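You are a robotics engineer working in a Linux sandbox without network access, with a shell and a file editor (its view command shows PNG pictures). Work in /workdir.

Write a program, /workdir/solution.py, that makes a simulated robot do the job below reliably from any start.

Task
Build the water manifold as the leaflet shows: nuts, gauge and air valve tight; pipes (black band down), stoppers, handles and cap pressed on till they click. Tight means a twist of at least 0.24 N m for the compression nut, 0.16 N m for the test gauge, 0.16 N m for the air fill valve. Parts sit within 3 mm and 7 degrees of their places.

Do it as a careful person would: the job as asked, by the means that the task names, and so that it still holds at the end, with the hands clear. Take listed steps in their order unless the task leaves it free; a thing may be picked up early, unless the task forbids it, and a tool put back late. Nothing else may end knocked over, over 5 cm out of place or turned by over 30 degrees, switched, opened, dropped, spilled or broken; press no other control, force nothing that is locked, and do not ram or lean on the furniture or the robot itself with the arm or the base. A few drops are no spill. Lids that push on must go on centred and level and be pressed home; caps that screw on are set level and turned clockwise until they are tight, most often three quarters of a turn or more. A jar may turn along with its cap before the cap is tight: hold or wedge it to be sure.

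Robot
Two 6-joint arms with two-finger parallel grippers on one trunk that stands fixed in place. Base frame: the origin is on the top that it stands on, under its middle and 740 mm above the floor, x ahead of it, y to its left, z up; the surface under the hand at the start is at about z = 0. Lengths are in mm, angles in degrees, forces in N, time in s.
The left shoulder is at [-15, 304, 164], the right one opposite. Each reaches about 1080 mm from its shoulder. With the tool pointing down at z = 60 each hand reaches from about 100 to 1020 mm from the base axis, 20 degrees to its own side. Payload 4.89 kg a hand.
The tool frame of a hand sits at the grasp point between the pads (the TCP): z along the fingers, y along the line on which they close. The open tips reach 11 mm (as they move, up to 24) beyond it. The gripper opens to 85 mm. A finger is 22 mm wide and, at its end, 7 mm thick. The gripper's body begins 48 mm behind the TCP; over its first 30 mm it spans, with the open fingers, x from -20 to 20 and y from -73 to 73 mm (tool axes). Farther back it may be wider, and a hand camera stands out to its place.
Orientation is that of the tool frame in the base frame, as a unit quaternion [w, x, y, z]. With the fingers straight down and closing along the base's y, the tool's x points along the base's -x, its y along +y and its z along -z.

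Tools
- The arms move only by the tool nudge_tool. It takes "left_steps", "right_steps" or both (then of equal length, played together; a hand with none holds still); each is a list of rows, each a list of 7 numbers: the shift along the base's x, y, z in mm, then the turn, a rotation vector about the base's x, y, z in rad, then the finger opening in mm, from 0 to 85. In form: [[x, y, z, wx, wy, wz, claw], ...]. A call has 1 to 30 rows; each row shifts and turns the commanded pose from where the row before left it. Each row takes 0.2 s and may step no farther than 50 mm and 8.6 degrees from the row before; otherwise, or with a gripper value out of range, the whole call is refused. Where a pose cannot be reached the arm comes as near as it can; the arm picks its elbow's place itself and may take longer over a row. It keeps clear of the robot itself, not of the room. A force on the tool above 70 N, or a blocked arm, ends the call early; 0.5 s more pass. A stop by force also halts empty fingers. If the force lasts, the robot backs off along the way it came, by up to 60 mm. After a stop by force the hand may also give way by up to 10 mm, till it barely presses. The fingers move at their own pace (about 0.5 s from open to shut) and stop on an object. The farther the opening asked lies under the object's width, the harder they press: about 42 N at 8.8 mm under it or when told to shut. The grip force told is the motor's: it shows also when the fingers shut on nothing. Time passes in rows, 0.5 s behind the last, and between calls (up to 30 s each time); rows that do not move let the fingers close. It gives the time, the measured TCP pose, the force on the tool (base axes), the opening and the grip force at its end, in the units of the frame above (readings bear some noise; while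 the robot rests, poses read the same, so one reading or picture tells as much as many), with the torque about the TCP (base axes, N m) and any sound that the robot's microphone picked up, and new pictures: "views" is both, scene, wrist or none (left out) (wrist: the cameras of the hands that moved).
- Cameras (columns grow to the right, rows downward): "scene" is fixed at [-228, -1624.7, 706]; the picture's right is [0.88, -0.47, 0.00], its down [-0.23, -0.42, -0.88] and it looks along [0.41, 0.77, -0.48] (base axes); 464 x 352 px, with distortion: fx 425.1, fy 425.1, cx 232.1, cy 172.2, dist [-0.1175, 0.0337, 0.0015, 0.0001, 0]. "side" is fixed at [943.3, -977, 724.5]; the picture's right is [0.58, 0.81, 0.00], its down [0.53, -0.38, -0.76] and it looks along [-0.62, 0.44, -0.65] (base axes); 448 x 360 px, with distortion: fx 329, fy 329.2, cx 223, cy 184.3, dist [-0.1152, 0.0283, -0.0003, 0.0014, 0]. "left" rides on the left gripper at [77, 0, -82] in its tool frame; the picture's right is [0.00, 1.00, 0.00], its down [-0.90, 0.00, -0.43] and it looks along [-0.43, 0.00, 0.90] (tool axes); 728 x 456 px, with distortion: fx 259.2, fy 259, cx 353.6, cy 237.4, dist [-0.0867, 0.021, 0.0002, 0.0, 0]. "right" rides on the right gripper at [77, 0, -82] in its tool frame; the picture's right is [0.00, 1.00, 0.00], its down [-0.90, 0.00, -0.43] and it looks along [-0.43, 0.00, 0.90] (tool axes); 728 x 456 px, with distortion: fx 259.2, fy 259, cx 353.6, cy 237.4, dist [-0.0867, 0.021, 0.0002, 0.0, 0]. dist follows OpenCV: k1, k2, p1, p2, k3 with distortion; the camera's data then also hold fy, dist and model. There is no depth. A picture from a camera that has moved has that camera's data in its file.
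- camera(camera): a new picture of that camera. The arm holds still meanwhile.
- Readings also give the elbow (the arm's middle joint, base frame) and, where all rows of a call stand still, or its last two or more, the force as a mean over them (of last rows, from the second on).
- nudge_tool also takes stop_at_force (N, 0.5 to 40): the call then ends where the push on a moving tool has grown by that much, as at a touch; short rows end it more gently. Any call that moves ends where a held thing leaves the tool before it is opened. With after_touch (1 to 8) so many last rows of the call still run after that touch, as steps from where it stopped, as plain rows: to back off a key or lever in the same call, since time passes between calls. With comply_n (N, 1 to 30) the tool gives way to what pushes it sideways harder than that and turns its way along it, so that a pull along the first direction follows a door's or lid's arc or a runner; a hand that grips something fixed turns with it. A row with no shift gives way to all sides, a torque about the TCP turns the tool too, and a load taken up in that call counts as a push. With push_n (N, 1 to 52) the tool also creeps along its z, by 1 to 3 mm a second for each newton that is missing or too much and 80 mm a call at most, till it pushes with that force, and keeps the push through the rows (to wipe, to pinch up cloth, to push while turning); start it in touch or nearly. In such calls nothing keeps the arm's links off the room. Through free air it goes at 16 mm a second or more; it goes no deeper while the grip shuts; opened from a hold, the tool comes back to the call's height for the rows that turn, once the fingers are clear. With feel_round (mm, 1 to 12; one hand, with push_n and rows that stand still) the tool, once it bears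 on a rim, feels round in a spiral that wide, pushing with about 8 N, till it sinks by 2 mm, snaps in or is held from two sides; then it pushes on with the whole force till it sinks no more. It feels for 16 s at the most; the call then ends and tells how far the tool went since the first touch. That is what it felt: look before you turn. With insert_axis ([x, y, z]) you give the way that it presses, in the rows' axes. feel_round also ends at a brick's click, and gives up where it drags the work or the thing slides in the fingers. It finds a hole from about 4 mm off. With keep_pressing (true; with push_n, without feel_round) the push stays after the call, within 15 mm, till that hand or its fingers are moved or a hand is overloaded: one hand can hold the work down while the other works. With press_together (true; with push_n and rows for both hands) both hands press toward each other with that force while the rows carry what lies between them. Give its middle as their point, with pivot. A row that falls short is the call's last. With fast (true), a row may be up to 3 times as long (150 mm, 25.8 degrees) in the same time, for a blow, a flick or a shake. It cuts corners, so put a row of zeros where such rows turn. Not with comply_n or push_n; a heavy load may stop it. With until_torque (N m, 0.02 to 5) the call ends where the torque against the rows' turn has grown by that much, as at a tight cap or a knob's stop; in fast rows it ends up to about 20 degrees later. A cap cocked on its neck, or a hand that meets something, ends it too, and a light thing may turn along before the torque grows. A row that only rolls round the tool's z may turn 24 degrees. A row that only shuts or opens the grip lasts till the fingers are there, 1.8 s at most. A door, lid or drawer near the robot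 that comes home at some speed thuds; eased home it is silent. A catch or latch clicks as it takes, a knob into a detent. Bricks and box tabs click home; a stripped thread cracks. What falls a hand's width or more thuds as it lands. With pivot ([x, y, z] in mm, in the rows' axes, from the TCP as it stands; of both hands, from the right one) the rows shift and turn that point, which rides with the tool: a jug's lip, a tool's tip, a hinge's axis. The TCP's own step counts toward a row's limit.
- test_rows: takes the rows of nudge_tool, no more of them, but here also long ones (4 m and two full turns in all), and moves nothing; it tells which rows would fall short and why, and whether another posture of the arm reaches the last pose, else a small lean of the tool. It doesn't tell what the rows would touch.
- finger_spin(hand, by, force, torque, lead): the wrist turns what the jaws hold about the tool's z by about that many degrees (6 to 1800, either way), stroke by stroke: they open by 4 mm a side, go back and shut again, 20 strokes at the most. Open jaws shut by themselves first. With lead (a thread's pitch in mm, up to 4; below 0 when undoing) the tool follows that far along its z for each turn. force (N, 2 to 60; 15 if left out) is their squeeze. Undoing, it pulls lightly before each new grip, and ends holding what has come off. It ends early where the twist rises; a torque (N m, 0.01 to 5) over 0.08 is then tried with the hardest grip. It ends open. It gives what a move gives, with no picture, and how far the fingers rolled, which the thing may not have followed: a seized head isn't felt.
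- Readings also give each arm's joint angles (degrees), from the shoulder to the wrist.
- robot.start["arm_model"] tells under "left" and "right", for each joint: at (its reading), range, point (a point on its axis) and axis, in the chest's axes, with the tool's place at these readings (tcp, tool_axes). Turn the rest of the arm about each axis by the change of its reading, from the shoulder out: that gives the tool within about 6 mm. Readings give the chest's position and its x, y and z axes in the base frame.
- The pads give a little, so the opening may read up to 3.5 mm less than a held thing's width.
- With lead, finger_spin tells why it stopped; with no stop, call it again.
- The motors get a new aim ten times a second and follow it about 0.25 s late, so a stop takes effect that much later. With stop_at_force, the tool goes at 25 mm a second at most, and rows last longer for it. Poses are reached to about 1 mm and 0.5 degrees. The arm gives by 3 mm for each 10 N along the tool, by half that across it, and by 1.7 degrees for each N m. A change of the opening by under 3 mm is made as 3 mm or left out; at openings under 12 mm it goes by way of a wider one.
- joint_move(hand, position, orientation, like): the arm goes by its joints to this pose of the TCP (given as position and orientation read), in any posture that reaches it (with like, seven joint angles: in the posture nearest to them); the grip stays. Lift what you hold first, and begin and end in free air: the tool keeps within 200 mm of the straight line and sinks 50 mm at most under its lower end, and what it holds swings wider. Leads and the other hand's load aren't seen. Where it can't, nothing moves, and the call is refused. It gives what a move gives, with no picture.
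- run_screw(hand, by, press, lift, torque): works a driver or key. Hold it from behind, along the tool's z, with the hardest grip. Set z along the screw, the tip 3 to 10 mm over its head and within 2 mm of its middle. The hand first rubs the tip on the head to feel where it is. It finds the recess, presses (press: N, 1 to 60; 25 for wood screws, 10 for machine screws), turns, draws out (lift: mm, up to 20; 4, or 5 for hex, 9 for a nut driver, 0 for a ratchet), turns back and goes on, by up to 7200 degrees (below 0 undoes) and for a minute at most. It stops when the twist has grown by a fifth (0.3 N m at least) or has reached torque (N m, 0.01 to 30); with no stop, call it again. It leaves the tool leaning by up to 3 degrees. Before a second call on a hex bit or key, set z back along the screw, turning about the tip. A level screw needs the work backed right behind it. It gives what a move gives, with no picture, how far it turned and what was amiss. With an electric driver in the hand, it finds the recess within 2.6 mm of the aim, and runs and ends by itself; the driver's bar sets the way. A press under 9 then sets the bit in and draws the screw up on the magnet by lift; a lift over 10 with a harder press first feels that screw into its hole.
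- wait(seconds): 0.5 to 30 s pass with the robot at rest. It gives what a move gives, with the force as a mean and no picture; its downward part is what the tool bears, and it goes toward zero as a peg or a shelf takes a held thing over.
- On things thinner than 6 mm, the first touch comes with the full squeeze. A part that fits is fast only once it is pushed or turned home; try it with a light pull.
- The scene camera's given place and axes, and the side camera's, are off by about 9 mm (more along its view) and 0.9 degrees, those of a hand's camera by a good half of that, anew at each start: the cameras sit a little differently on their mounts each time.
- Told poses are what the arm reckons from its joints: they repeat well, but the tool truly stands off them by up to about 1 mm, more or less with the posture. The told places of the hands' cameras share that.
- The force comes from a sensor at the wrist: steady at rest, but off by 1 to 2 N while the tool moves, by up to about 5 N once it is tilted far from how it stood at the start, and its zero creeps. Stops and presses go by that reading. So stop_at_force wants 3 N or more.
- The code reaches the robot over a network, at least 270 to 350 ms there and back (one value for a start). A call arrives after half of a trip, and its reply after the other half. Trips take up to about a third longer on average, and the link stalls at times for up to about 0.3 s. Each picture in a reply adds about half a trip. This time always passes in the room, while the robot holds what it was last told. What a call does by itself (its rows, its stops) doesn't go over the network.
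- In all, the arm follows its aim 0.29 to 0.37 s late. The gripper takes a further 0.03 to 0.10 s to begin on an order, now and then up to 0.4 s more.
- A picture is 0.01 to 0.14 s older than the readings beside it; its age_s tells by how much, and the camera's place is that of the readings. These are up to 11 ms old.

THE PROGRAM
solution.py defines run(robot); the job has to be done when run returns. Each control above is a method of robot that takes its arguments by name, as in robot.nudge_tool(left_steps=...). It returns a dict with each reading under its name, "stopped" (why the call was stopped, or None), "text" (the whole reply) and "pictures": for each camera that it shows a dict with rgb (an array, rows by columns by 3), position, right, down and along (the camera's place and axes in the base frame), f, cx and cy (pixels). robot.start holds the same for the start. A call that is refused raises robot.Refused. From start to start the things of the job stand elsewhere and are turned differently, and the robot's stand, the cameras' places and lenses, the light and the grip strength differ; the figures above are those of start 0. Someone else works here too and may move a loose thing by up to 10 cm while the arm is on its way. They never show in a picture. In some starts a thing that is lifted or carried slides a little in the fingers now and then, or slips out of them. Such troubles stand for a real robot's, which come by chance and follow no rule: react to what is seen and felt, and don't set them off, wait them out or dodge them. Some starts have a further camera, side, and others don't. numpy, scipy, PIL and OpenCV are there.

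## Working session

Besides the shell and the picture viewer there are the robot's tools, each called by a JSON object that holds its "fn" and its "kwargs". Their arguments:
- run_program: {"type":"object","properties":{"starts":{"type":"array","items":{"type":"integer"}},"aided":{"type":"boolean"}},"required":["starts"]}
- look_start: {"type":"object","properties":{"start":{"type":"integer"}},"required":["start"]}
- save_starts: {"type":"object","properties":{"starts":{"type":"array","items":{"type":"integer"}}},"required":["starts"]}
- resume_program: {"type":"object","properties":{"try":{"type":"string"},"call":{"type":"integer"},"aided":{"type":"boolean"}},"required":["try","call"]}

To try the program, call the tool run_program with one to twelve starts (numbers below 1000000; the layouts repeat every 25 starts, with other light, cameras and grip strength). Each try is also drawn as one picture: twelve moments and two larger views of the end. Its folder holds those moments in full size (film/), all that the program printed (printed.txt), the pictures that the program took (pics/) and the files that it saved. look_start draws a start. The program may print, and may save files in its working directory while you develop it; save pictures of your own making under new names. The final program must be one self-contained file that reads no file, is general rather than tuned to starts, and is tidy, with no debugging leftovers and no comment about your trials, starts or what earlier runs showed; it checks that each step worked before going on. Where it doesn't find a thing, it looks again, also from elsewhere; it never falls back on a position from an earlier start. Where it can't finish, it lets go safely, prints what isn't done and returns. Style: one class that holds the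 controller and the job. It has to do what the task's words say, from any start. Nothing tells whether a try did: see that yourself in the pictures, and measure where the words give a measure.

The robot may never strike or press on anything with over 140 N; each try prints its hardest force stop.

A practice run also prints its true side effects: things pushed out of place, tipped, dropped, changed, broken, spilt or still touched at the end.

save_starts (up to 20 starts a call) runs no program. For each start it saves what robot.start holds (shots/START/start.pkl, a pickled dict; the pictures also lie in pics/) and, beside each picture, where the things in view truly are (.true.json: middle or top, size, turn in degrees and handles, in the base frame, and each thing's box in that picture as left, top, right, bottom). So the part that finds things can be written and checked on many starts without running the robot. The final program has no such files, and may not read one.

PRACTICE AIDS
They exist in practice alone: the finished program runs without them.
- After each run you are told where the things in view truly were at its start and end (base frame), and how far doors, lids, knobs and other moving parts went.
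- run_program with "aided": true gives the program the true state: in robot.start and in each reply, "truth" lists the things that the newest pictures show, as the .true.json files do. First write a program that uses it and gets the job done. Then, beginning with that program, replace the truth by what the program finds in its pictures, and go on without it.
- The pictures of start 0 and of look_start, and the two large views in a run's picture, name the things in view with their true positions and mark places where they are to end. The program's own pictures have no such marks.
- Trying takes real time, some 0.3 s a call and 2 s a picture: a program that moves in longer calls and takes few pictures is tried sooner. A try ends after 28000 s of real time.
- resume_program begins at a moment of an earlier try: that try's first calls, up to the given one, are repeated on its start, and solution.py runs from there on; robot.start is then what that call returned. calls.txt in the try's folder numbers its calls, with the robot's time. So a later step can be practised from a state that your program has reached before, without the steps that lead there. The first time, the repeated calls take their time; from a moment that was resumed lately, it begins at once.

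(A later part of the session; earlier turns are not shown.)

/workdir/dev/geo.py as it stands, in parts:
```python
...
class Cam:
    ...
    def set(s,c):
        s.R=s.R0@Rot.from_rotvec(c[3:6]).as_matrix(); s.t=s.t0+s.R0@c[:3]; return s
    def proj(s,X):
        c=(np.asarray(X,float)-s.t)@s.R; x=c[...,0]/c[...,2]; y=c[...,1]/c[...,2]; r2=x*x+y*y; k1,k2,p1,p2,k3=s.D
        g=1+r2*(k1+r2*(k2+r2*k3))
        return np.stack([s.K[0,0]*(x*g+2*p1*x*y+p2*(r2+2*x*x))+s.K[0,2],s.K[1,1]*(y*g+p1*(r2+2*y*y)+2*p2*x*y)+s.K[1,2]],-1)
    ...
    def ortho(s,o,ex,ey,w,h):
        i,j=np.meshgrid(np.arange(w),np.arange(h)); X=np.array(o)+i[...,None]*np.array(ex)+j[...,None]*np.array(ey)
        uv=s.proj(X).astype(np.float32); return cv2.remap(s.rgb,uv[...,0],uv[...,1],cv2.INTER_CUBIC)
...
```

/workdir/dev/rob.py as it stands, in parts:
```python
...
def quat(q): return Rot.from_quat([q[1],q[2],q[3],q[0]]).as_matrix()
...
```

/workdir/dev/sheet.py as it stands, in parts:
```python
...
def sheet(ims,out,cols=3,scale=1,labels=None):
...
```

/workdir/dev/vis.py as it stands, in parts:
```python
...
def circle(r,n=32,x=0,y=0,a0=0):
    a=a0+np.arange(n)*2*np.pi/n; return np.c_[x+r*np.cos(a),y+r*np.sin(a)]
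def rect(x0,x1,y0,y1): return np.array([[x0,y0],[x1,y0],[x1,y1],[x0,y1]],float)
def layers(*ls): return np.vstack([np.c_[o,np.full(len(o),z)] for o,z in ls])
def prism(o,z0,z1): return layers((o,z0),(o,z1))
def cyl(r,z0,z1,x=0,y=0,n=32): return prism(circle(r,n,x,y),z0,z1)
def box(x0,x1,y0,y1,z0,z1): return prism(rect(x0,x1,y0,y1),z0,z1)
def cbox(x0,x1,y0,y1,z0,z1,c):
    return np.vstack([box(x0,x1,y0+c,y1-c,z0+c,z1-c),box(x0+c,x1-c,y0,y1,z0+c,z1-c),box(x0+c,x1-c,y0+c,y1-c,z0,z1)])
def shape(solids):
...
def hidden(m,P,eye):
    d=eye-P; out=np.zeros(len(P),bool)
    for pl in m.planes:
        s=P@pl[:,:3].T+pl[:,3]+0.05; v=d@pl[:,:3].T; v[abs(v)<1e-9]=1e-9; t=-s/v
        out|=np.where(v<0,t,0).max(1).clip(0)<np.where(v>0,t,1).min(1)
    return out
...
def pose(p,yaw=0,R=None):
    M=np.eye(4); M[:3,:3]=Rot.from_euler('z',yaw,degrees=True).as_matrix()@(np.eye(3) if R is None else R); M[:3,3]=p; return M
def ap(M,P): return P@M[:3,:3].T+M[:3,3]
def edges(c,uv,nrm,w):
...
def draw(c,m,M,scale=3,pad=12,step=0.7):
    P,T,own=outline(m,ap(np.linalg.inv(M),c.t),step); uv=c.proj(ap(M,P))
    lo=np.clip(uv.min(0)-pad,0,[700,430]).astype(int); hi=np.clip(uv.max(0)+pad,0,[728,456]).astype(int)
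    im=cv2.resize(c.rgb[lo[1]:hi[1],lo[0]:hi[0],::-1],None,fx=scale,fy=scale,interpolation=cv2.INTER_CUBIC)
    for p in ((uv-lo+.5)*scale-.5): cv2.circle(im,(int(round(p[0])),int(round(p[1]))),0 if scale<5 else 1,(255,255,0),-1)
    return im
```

View /workdir/tmp/a.png

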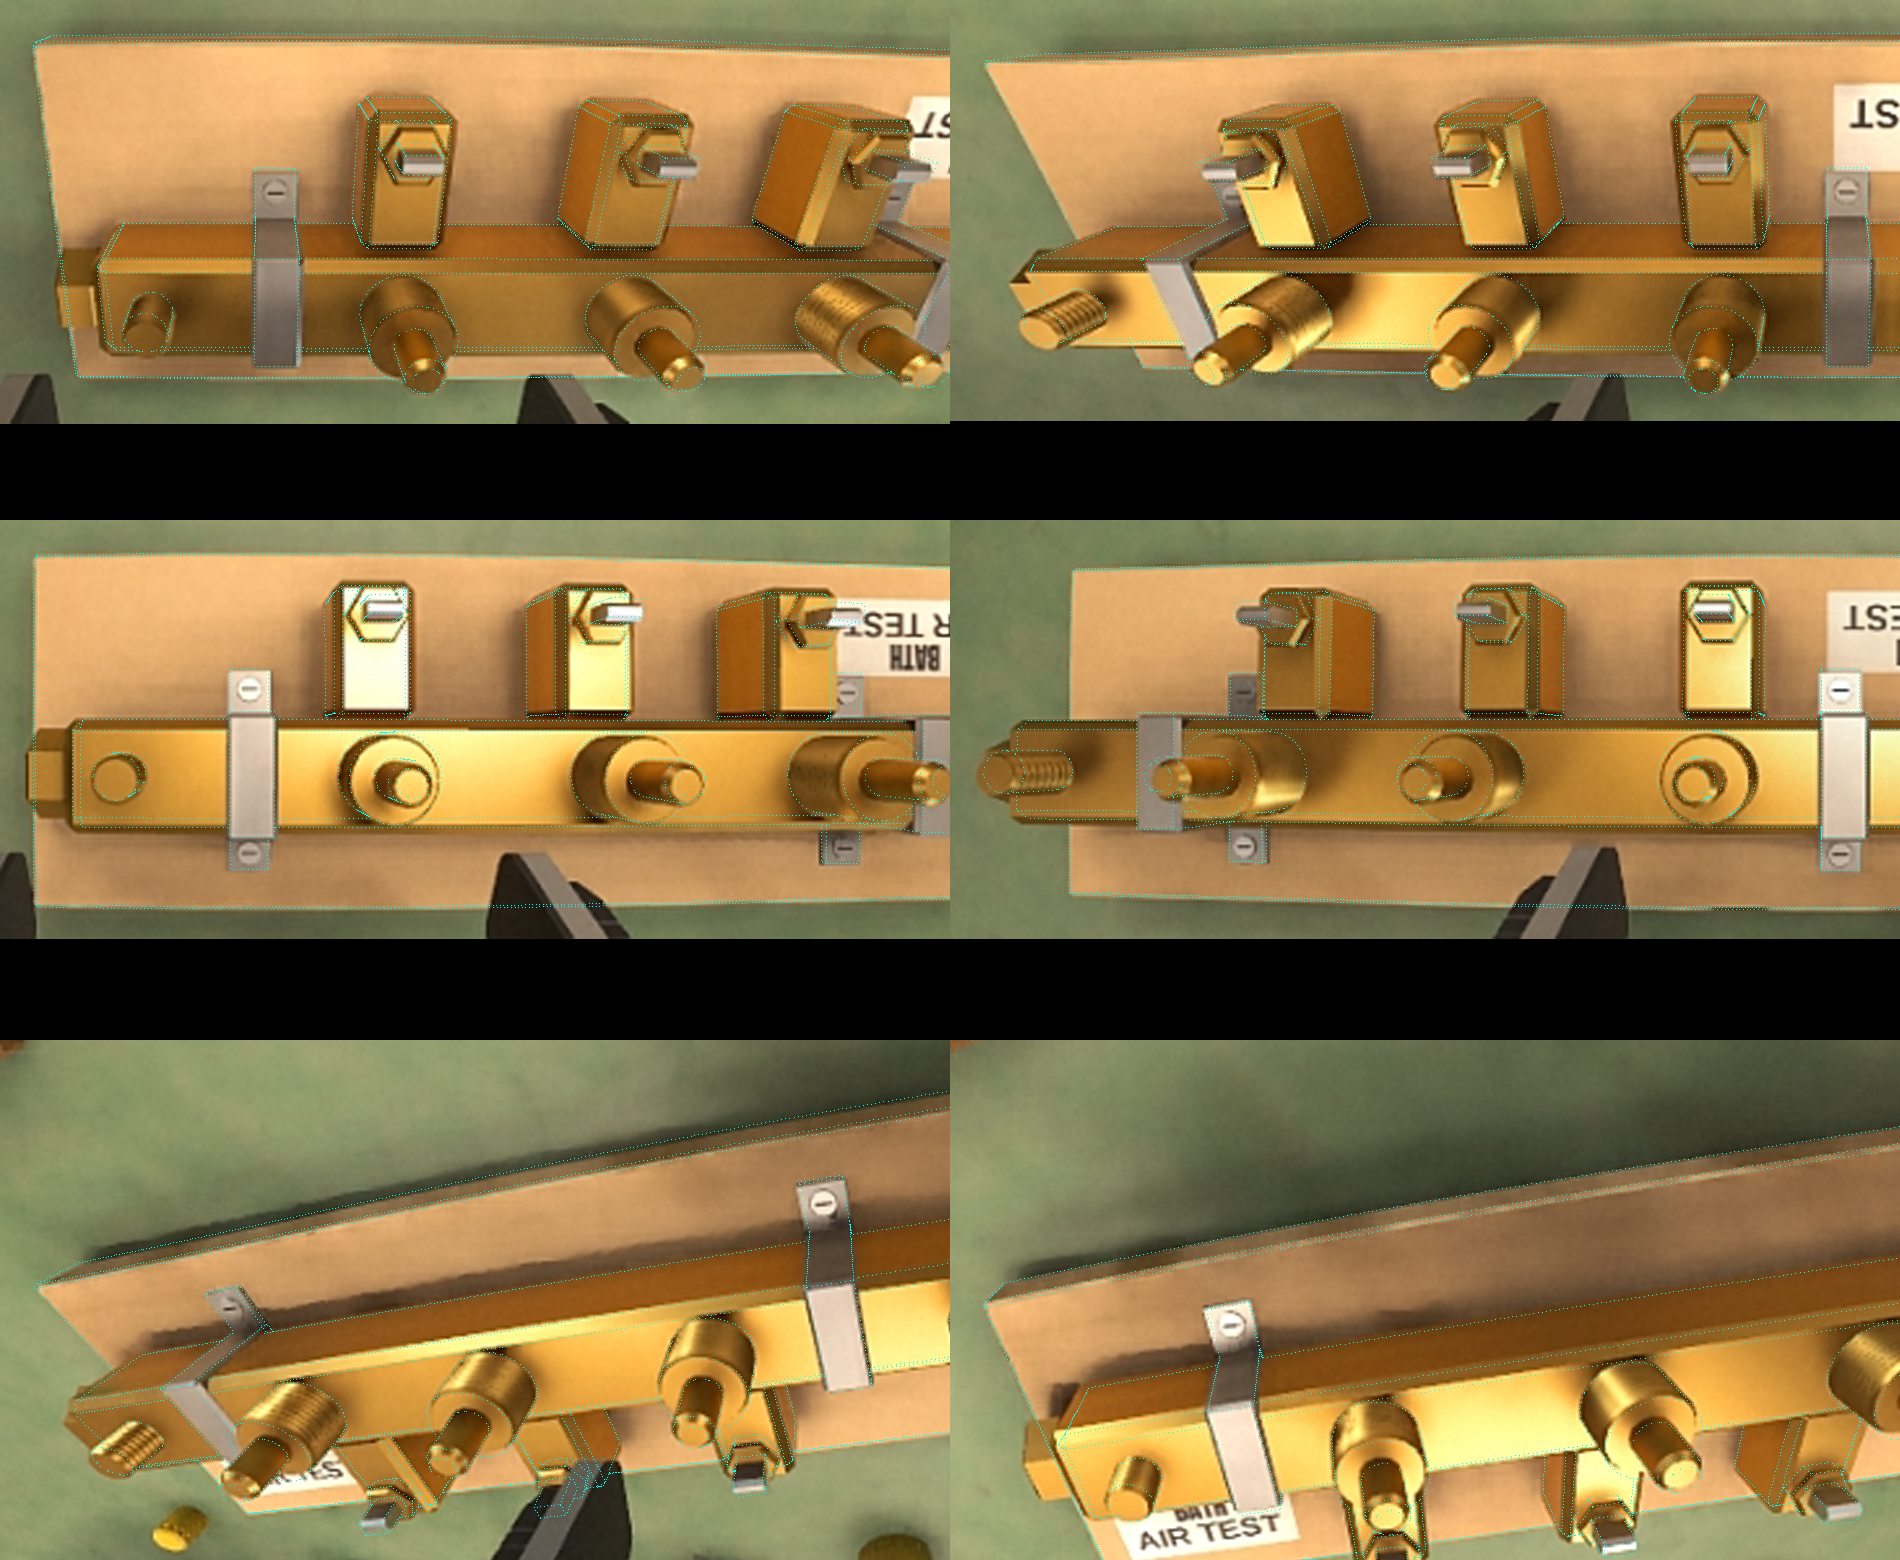

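```bash
cd /workdir; cat > dev/dims.py <<'E'
from vis import *
def refine(cams,build,par,place,x,sig,widths=(4,3,2,1.5,1.5,1.2),step=2,psig=1.5,fixed=(),mask=None):
    keys=[k for k in par if k not in fixed]; p=np.array([par[k] for k in keys],float); n=len(x)
    z=np.r_[x,p]; z0=z.copy(); sig=np.r_[sig,np.full(len(p),psig)]
    def solids(z): return build(NS(**{**par,**dict(zip(keys,z[n:]))}))
    for w in widths:
        S=solids(z); m=shape(S); V=np.vstack(S); off=np.cumsum([0]+[len(s) for s in S])
        ia=np.array([off[o]+np.argmin(np.linalg.norm(S[o]-a,axis=1)) for a,o in zip(m.a,m.owner)]); ib=np.array([off[o]+np.argmin(np.linalg.norm(S[o]-a,axis=1)) for a,o in zip(m.b,m.owner)])
        obs=[]
        for k,c in enumerate(cams):
            M=place(z[:n],k); eye=ap(np.linalg.inv(M),c.t)
            f1=np.sum(m.n1*(eye-m.a),1)>0; f2=np.sum(m.n2*(eye-m.a),1)>0
            kk=np.flatnonzero((f1^f2)|(m.sharp&f1)); L=np.linalg.norm(m.b[kk]-m.a[kk],axis=1); cum=np.cumsum(L)
            s=np.arange(step/2,cum[-1],step); i=np.searchsorted(cum,s); e=kk[i]; T=(m.b[e]-m.a[e])/L[i,None]; u=(cum[i]-s)/L[i]
            P=m.b[e]-T*(cum[i]-s)[:,None]; X=ap(M,P); uv=c.proj(X)
            t=c.proj(ap(M,P+0.1*T))-uv; t/=np.linalg.norm(t,axis=1,keepdims=True)+1e-9; nn=t[:,::-1]*[1,-1]
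            ok=~hidden(m,P,eye)&(uv[:,0]>8)&(uv[:,0]<720)&(uv[:,1]>8)&(uv[:,1]<(mask or 275))&((X-c.t)@c.R[:,2]>20)
            if hasattr(c,'block'): ok&=~c.block(X,uv)
            if not ok.any(): continue
            d,wt=edges(c,uv[ok],nn[ok],w); obs.append((k,ia[e][ok],ib[e][ok],u[ok,None],nn[ok],uv[ok]+nn[ok]*d[:,None],wt))
        def res(z):
            V=np.vstack(solids(z)); return np.concatenate([np.sum((cams[k].proj(ap(M,V[a]*u+V[b]*(1-u)))-q)*nn,1) for k,a,b,u,nn,q,_ in obs for M in [place(z[:n],k)]])
        wt=np.concatenate([o[-1] for o in obs]); r=res(z); J=np.array([(res(z+e)-r)/1e-2 for e in np.eye(len(z))*1e-2]).T; dx=np.zeros(len(z))
        for _ in range(6):
            W=wt/(1+((r+J@dx)/(0.3*w))**2); dx=-np.linalg.solve(J.T@(J*W[:,None])+np.diag(1/sig**2),J.T@(W*r)+(z-z0)/sig**2)
        z+=dx
    r=res(z); print({k:round(float(v),2) for k,v in zip(keys,z[n:])},'q',round(float(np.mean(wt*(abs(r)<0.7))),2))
    return z[:n],shape(solids(z))
E
cat > dev/m3.py <<'E'
from dims import *; import sheet
np.set_printoptions(suppress=True,linewidth=160)
shots=pickle.load(open('runs/003_start1/shots.pkl','rb')); corr=np.load('tmp/corr3.npy')
cams=[Cam(p,corr) for h,p,r in shots if h=='right'][:12]
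par=dict(L=170,W=57.5,H=18,ch=1,b0=-150,b1=150,bw=15,bz=50,bc=3,y=12,sp=65,br=11.5,bt=68,ar=5,at=84,ac=1.5,vw=11,v0=-42,v1=-3,vz=42,vc=2,gr=8.5,gz=46,sy=-33,sx=4.5,sw=2.5,sz=58,s0=-130,s1=135,sr0=6,sr1=6,st0=62,st1=62,px=100,pw=6,pz=52,py=17,fy=32,fz=20)
def build(p):
    S=[cbox(-p.L,p.L,-p.W,p.W,0,p.H,p.ch),cbox(p.b0,p.b1,p.y-p.bw,p.y+p.bw,p.H,p.bz,p.bc)]
    for x in (-p.sp,0,p.sp):
        S+=[cyl(p.br,p.bz,p.bt,x,p.y),layers((circle(p.ar,32,x,p.y),p.bt),(circle(p.ar,32,x,p.y),p.at-2),(circle(p.ar-p.ac,32,x,p.y),p.at)),cbox(x-p.vw,x+p.vw,p.v0,p.v1,p.H,p.vz,p.vc),prism(circle(p.gr,6,x,p.sy),p.vz,p.gz),layers((rect(x-p.sx,x+p.sx,p.sy-p.sw,p.sy+p.sw),p.gz),(rect(x-p.sx,x+p.sx,p.sy-p.sw,p.sy+p.sw),p.sz-1.5),(rect(x-p.sx,x+p.sx,p.sy-p.sw+1.2,p.sy+p.sw-1.2),p.sz))]
    S+=[cyl(p.sr0,p.bz,p.st0,p.s0,p.y),cyl(p.sr1,p.bz,p.st1,p.s1,p.y)]
    for x in (-p.px,p.px): S+=[box(x-p.pw,x+p.pw,p.y-p.py,p.y+p.py,p.H,p.pz),box(x-p.pw,x+p.pw,p.y-p.fy,p.y+p.fy,p.H,p.fz)]
    return S
n=len(cams)
def place(x,k):
    cams[k].set(np.r_[x[3:6],np.radians(x[6:9])]); cams[k].t=cams[k].t+x[9+3*k:12+3*k]; return pose([x[0],x[1],0],x[2])
x=np.r_[278,9.5,-90,corr[:3],np.degrees(corr[3:]),np.zeros(3*n)]; sig=[5,5,2,3,3,3,.5,.5,.5]+[.15]*(3*n)
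x,m=refine(cams,build,par,place,x,sig,fixed=('L','at','sp'),widths=(3,2.5,2,2,1.5,1.5,1.2,1.2))
print(np.round(x[:9],2)); print(np.round(x[9:].reshape(-1,3).T,1))
M=pose([x[0],x[1],0],x[2]); pickle.dump((cams,M),open('tmp/m3.pkl','wb'))
E
python3 dev/m3.py
```

```text
{'W': 57.56, 'H': 18.46, 'ch': 0.01, 'b0': -152.06, 'b1': 152.11, 'bw': 15.97, 'bz': 51.34, 'bc': 2.96, 'y': 12.52, 'br': 11.6, 'bt': 68.32, 'ar': 5.28, 'ac': 1.6, 'vw': 11.92, 'v0': -43.33, 'v1': -3.61, 'vz': 45.44, 'vc': 2.82, 'gr': 8.78, 'gz': 46.41, 'sy': -32.52, 'sx': 4.76, 'sw': 2.34, 'sz': 58.34, 's0': -130.26, 's1': 134.95, 'sr0': 6.41, 'sr1': 6.33, 'st0': 63.34, 'st1': 61.74, 'px': 100.02, 'pw': 5.9, 'pz': 52.9, 'py': 17.49, 'fy': 31.77, 'fz': 20.11} q 0.77
[277.33   9.28 -89.95  -5.73   2.78  -6.08   0.33  -0.42  -0.12]
[[-0.   0.  -0.3 -0.1  0.1  0.1  0.2 -0.  -0.1  0.2 -0.  -0. ]
 [-0.1 -0.   0.  -0.  -0.  -0.1  0.1  0.1  0.1 -0.3  0.1  0.1]
 [ 0.3 -0.  -0.2 -0.  -0.  -0.   0.1  0.2 -0.1  0.  -0.4  0.1]]
```

```bash
cd /workdir; cat > dev/m4.py <<'E'
from dims import *; import sheet
np.set_printoptions(suppress=True,linewidth=160)
cr=np.r_[-5.73,2.78,-6.08,np.radians([0.33,-0.42,-0.12])]; cl=np.load('tmp/corr3l.npy')
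cams=[Cam(p,cr if h=='right' else cl) for f,n in (('003',99),('004',14),('006',7)) for h,p,r in pickle.load(open(f'runs/{f}_start1/shots.pkl','rb'))[:n]]
def crops(X,r,n=6,size=300):
    X=np.array(X,float); L=[]
    for c in cams:
        uv=c.proj(X); d=(X-c.t)@c.R[:,2]
        if d>30 and 25<uv[0]<700 and 20<uv[1]<275: L.append((np.linalg.norm(X-c.t),c))
    out=[]
    for d,c in sorted(L,key=lambda a:a[0])[:n]:
        z=(X-c.t)/d; ex=np.cross(z,[0,0,1.]); ex/=np.linalg.norm(ex); ey=np.cross(z,ex)
        out.append(c.ortho(X-r*ex-r*ey,ex*2*r/size,ey*2*r/size,size,size)[:,:,::-1])
    return out+[out[0]*0]*(n-len(out))
if __name__=='__main__':
    def px(u,v): return [(u%950+.5)/1.9-.5+120,(v%513+.5)/1.9-.5+60]
    valve=cams[3].on([px(1570,565)],10)[0]; cap=cams[3].on([px(1683,697)],7)[0]; g=cams[14].on([px(371,926)],45)[0]
    print(valve,cap,g); g[2]=25
    sheet.sheet(crops(valve,30)+crops(cap,18)+crops(g,45)+crops([423,-166,7],30),'tmp/a.png',6)
E
python3 dev/m4.py
```

```text
[142.73228025 185.64587925  10.        ] [204.86642147 240.72623045   7.        ] [ 357.62624316 -412.85313996   45.        ]
```

View /workdir/tmp/a.png

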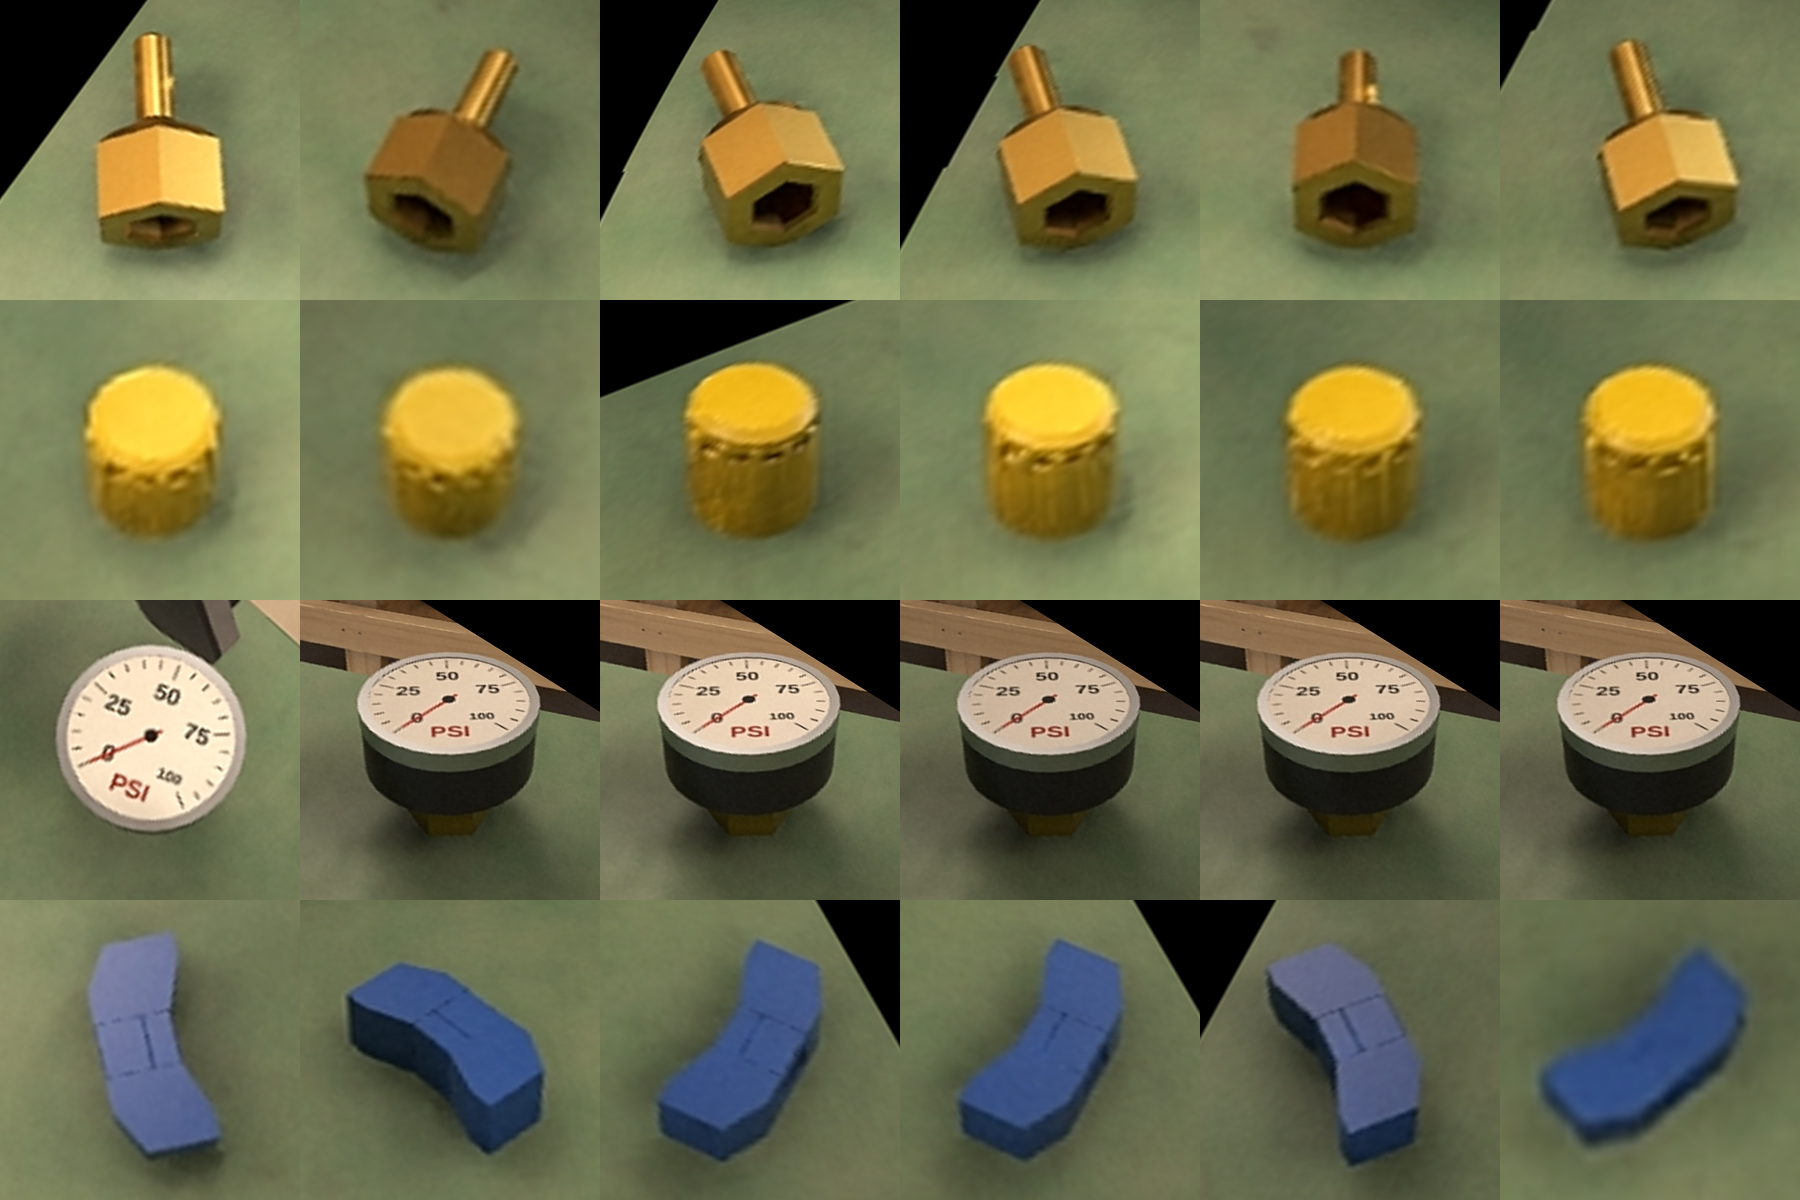

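```bash
cd /workdir; cat > dev/m5.py <<'E'
from m4 import *
LIE=Rot.from_euler('x',90,degrees=True).as_matrix()   # part z -> -y
def near(X,n=10):
    X=np.array(X,float); L=[]
    for c in cams:
        uv=c.proj(X); d=(X-c.t)@c.R[:,2]
        if d>30 and 30<uv[0]<700 and 25<uv[1]<250 and all(np.linalg.norm(c.t-o.t)>5 for _,o in L): L.append((np.linalg.norm(X-c.t),c))
    return [c for d,c in sorted(L,key=lambda a:a[0])[:n]]
out=[]
def go(name,build,par,X,yaw,lie=None,mid=0,n=7,fixed=(),widths=(4,3,3,2,2,1.5,1.5,1.2),roll=0):
    cs=near(X,n); t0=[c.t.copy() for c in cs]
    def place(x,k):
        cs[k].t=t0[k]+np.r_[x[4+2*k:6+2*k],0]
        if lie is None: return pose([x[0],x[1],0],x[2])
        return pose([x[0],x[1],lie+x[3]],x[2],LIE)@pose([0,0,-mid],roll)
    print(name,end=' '); x,m=refine(cs,build,par,place,np.r_[X[0],X[1],yaw,0,np.zeros(2*len(cs))],[3,3,20,1.0]+[.3]*(2*len(cs)),widths=widths,step=0.8,fixed=fixed); print('   ',np.round(x[:4],2))
    for k in (0,1): out.append(cv2.resize(draw(cs[k],m,place(x,k),7,pad=5,step=1.5),(310,310)))
    for c,t in zip(cs,t0): c.t=t
go('ring',lambda p:[cyl(p.r,0,p.h),cyl(p.i,p.h,p.h+.1)],dict(r=10,h=9,i=8),[420,-244,5],0)
go('nut',lambda p:[cyl(p.r,0,p.h),cyl(p.i,p.h,p.h+.1)],dict(r=15.5,h=22,i=8),[130,-91,11],0)
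go('cap',lambda p:[cyl(p.r,0,p.h)],dict(r=7.5,h=15),[204.9,240.7,7],0)
go('gauge',lambda p:[prism(circle(p.a,6),0,p.b),cyl(p.c,p.b,p.d),cyl(p.r,p.d,p.h),cyl(p.i,p.h,p.h+.1)],dict(a=13,b=19,c=25,d=39,r=26,h=45,i=23),[357.6,-412.9,30],15,n=4)
go('stopper',lambda p:[layers((circle(p.s-1.5),0),(circle(p.s),1.5),(circle(p.s),p.l)),layers((circle(p.r),p.l),(circle(p.r),p.h-p.c),(circle(p.r-p.c),p.h))],dict(s=5,l=15,r=10.5,h=27,c=1),[160,71,11],48-90,10.5,13.5)
def handle(p):
    def ex(poly): return np.array([[x,y,z] for x,z in poly for y in (-p.t,p.t)])
    return [ex([(-p.a,0),(p.a,0),(p.a,p.h),(-p.a,p.h)])]+[ex([(s*p.a,0),(s*p.b,p.b2),(s*p.c,p.c2),(s*p.d,p.d2),(s*p.a,p.h)]) for s in(-1,1)]
hp=dict(t=7,a=5.5,h=14,b=12,b2=0,c=21,c2=6,d=21,d2=19)
go('handle',handle,hp,[423,-166,7],127,7,9.5,fixed=('a',)); go('handle',handle,hp,[436,11,7],-97,7,9.5,fixed=('a',))
go('valve',lambda p:[prism(circle(p.r,6),0,p.a),layers((circle(p.c),p.a),(circle(p.s),p.b)),cyl(p.s,p.b,p.h)],dict(r=13,a=18,c=10,b=21,s=3.7,h=39),[142.7,185.6,12],-145,12,9,roll=30,widths=(6,5,4,3,3,2,2,1.5,1.5))
sheet.sheet(out,'tmp/a.png',6)
E
python3 dev/m5.py
```

```text
ring {'r': 8.94, 'h': 9.78, 'i': 8.93} q 0.7
    [ 419.81 -244.62    5.1     0.  ]
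nut {'r': 16.77, 'h': 21.51, 'i': 8.93} q 0.92
    [129.8  -91.64  -0.94   0.  ]
cap {'r': 7.47, 'h': 14.19} q 0.9
    [204.94 240.3   -3.37   0.  ]
gauge {'a': 13.52, 'b': 21.68, 'c': 25.39, 'd': 37.5, 'r': 25.9, 'h': 43.33, 'i': 23.09} q 0.74
    [ 357.89 -413.76   23.08    0.  ]
stopper {'s': 5.05, 'l': 13.96, 'r': 10.07, 'h': 26.78, 'c': 0.03} q 0.77
    [159.31  70.13 -42.28  -0.99]
handle {'t': 6.92, 'h': 15.19, 'b': 11.93, 'b2': -0.06, 'c': 21.19, 'c2': 5.07, 'd': 20.63, 'd2': 19.8} q 0.63
    [ 422.51 -166.24  126.31   -0.43]
handle {'t': 6.88, 'h': 15.28, 'b': 11.83, 'b2': 0.01, 'c': 21.14, 'c2': 5.1, 'd': 20.89, 'd2': 19.31} q 0.67
    [435.52   9.96 -97.19  -0.37]
valve {'r': 13.47, 'a': 14.91, 'c': 10.14, 'b': 21.21, 's': 2.53, 'h': 34.92} q 0.4
    [ 144.41  184.91 -141.42   -0.15]
```

View /workdir/tmp/a.png

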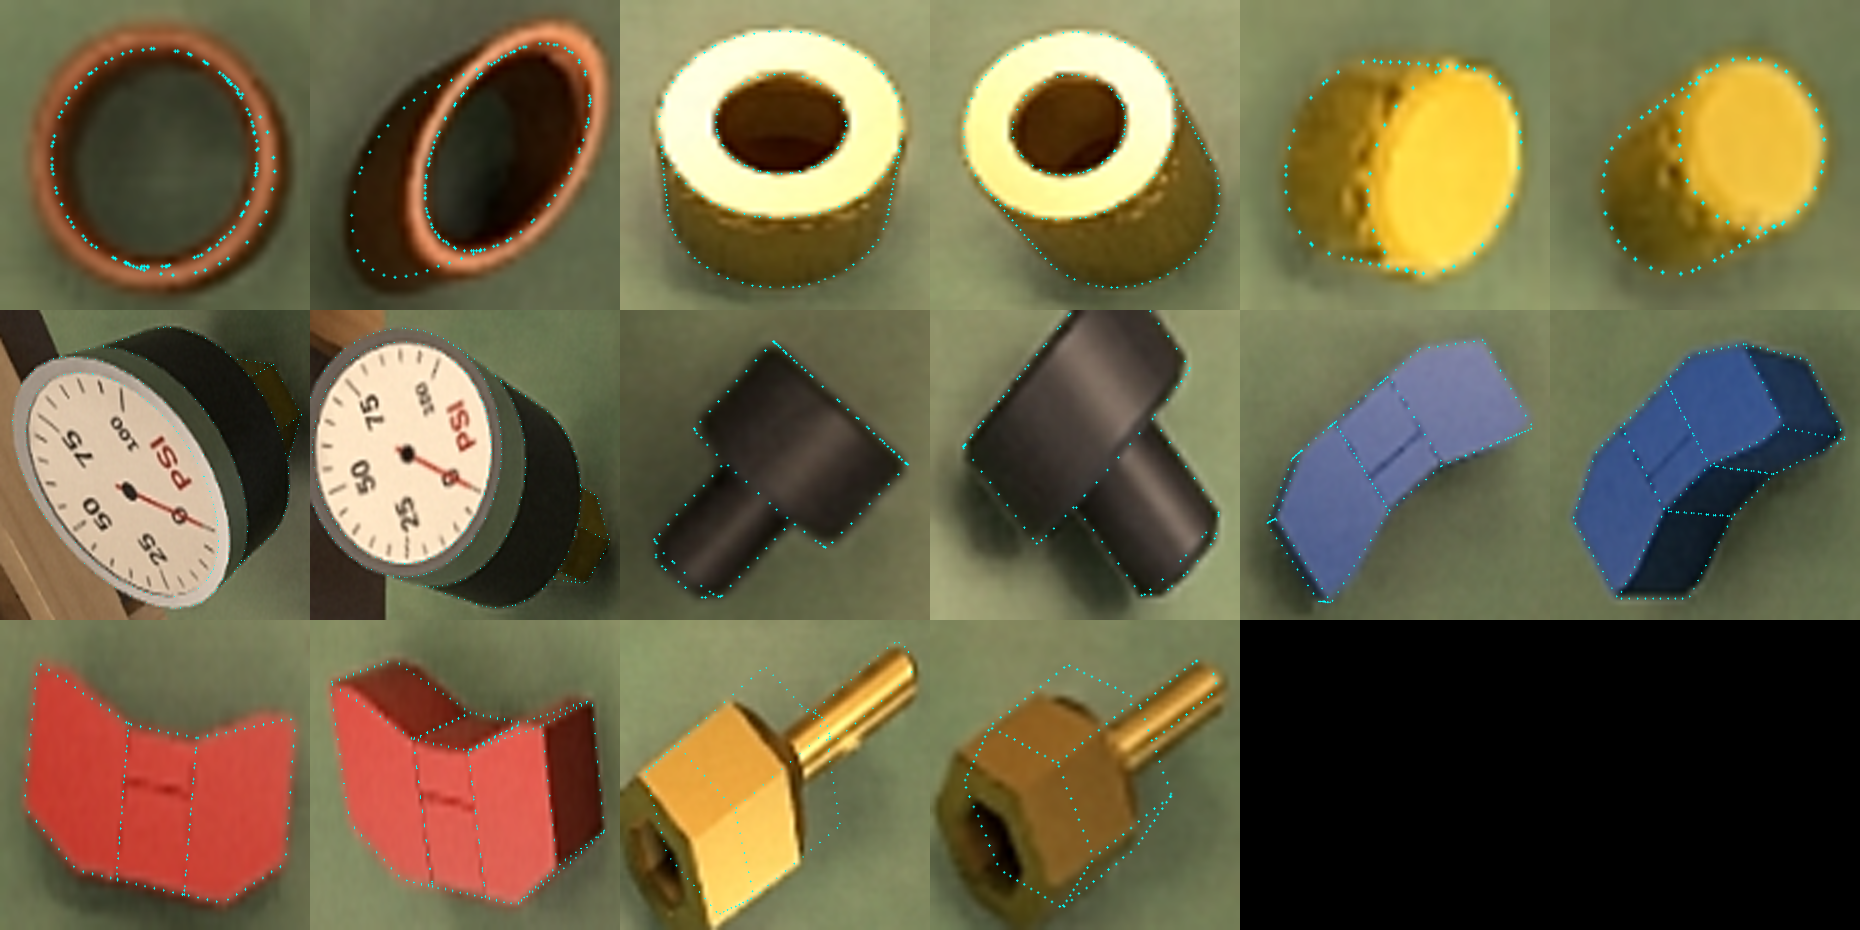

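```bash
cd /workdir; python3 - <<'E'
s=open('dev/m5.py').read()
head=s[:s.index("go('ring'")]
open('dev/m6.py','w').write(head+'''
go('ring',lambda p:[cyl(p.r,0,p.h),cyl(p.i,p.h,p.h+.1)],dict(r=10.8,h=9,i=8.5),[419.8,-244.6,5],0,widths=(1.5,1.2,1,1,1,1))
go('valve',lambda p:[prism(circle(p.r,6),0,p.a),layers((circle(p.c),p.a),(circle(p.s),p.b)),cyl(p.s,p.b,p.h)],dict(r=13.5,a=16,c=10,b=20,s=3.5,h=40),[142.7,185.6,12],180-38,12.5,13,roll=30,widths=(4,3,3,2,2,1.5,1.5)) if 0 else 0
go('valve',lambda p:[prism(circle(p.r,6),0,p.a),layers((circle(p.c),p.a),(circle(p.s),p.b)),cyl(p.s,p.b,p.h)],dict(r=13.5,a=16,c=10,b=20,s=3.5,h=40),[144.4,184.9,12],-141.4,12.5,14,roll=30,widths=(4,3,3,2,2,1.5,1.5))
go('pipe',lambda p:[cyl(p.r,8,p.h),cyl(p.i,p.h,p.h+.1)],dict(r=7.7,h=98,i=5.6),[471.5,221,60],0,widths=(2,1.5,1.5,1,1))
from rob import quat
S=pickle.load(open('runs/004_start1/shots.pkl','rb'))
for h,p,r in S[:5]:
    c=Cam(p,cr); M=pose(r['right_position'],0,quat(r['right_orientation'])); g=r['right_finger_gap']
    print(g,np.round(ap(np.linalg.inv(M),c.t),1),end=' ')
    tip=11+12.5*(1-(g/85)**2.3)
    x,m=refine([c],lambda p:[box(-11,11,s*p.g,s*(p.g+p.t),p.tip-37.5,p.tip) for s in(-1,1)],dict(g=max(g/2,.2),t=6,tip=tip),lambda x,k:M@pose([0,x[0],0]),[0],[1],widths=(4,3,2,1.5,1.5),step=1,mask=400); print('    ',x)
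    out.append(cv2.resize(draw(c,m,M@pose([0,x[0],0]),4,pad=15,step=1),(620,310)))
sheet.sheet(out[:6],'tmp/a.png',6); sheet.sheet(out[6:],'tmp/b.png',3)
a,b=cv2.imread('tmp/a.png'),cv2.imread('tmp/b.png'); cv2.imwrite('tmp/a.png',np.vstack([a,b]))
''')
E
python3 dev/m6.py
```

```text
ring {'r': 10.74, 'h': 9.48, 'i': 8.94} q 0.67
    [ 419.7  -244.65    0.63    0.  ]
valve {'r': 13.34, 'a': 16.8, 'c': 10.0, 'b': 20.0, 's': 2.92, 'h': 41.38} q 0.75
    [ 145.35  183.55 -142.76   -0.8 ]
pipe {'r': 7.5, 'h': 98.12, 'i': 5.74} q 0.91
    [470.79 220.12   6.62   0.  ]
85.3 [ 76.8  -5.7 -87.8] {'g': 42.57, 't': 6.45, 'tip': 11.7} q 0.72
     [-0.1878415]
60.1 [ 76.7  -5.7 -87.8] {'g': 30.03, 't': 6.5, 'tip': 19.45} q 0.7
     [-0.21201989]
40.0 [ 76.7  -5.7 -87.8] {'g': 20.08, 't': 6.53, 'tip': 23.07} q 0.68
     [-0.21586143]
20.2 [ 76.7  -5.8 -87.8] {'g': 10.1, 't': 6.55, 'tip': 24.68} q 0.66
     [-0.35536201]
0.0 [ 76.7  -5.8 -87.8] {'g': 0.7, 't': 4.94, 'tip': 24.24} q 0.58
     [-0.41166558]
```

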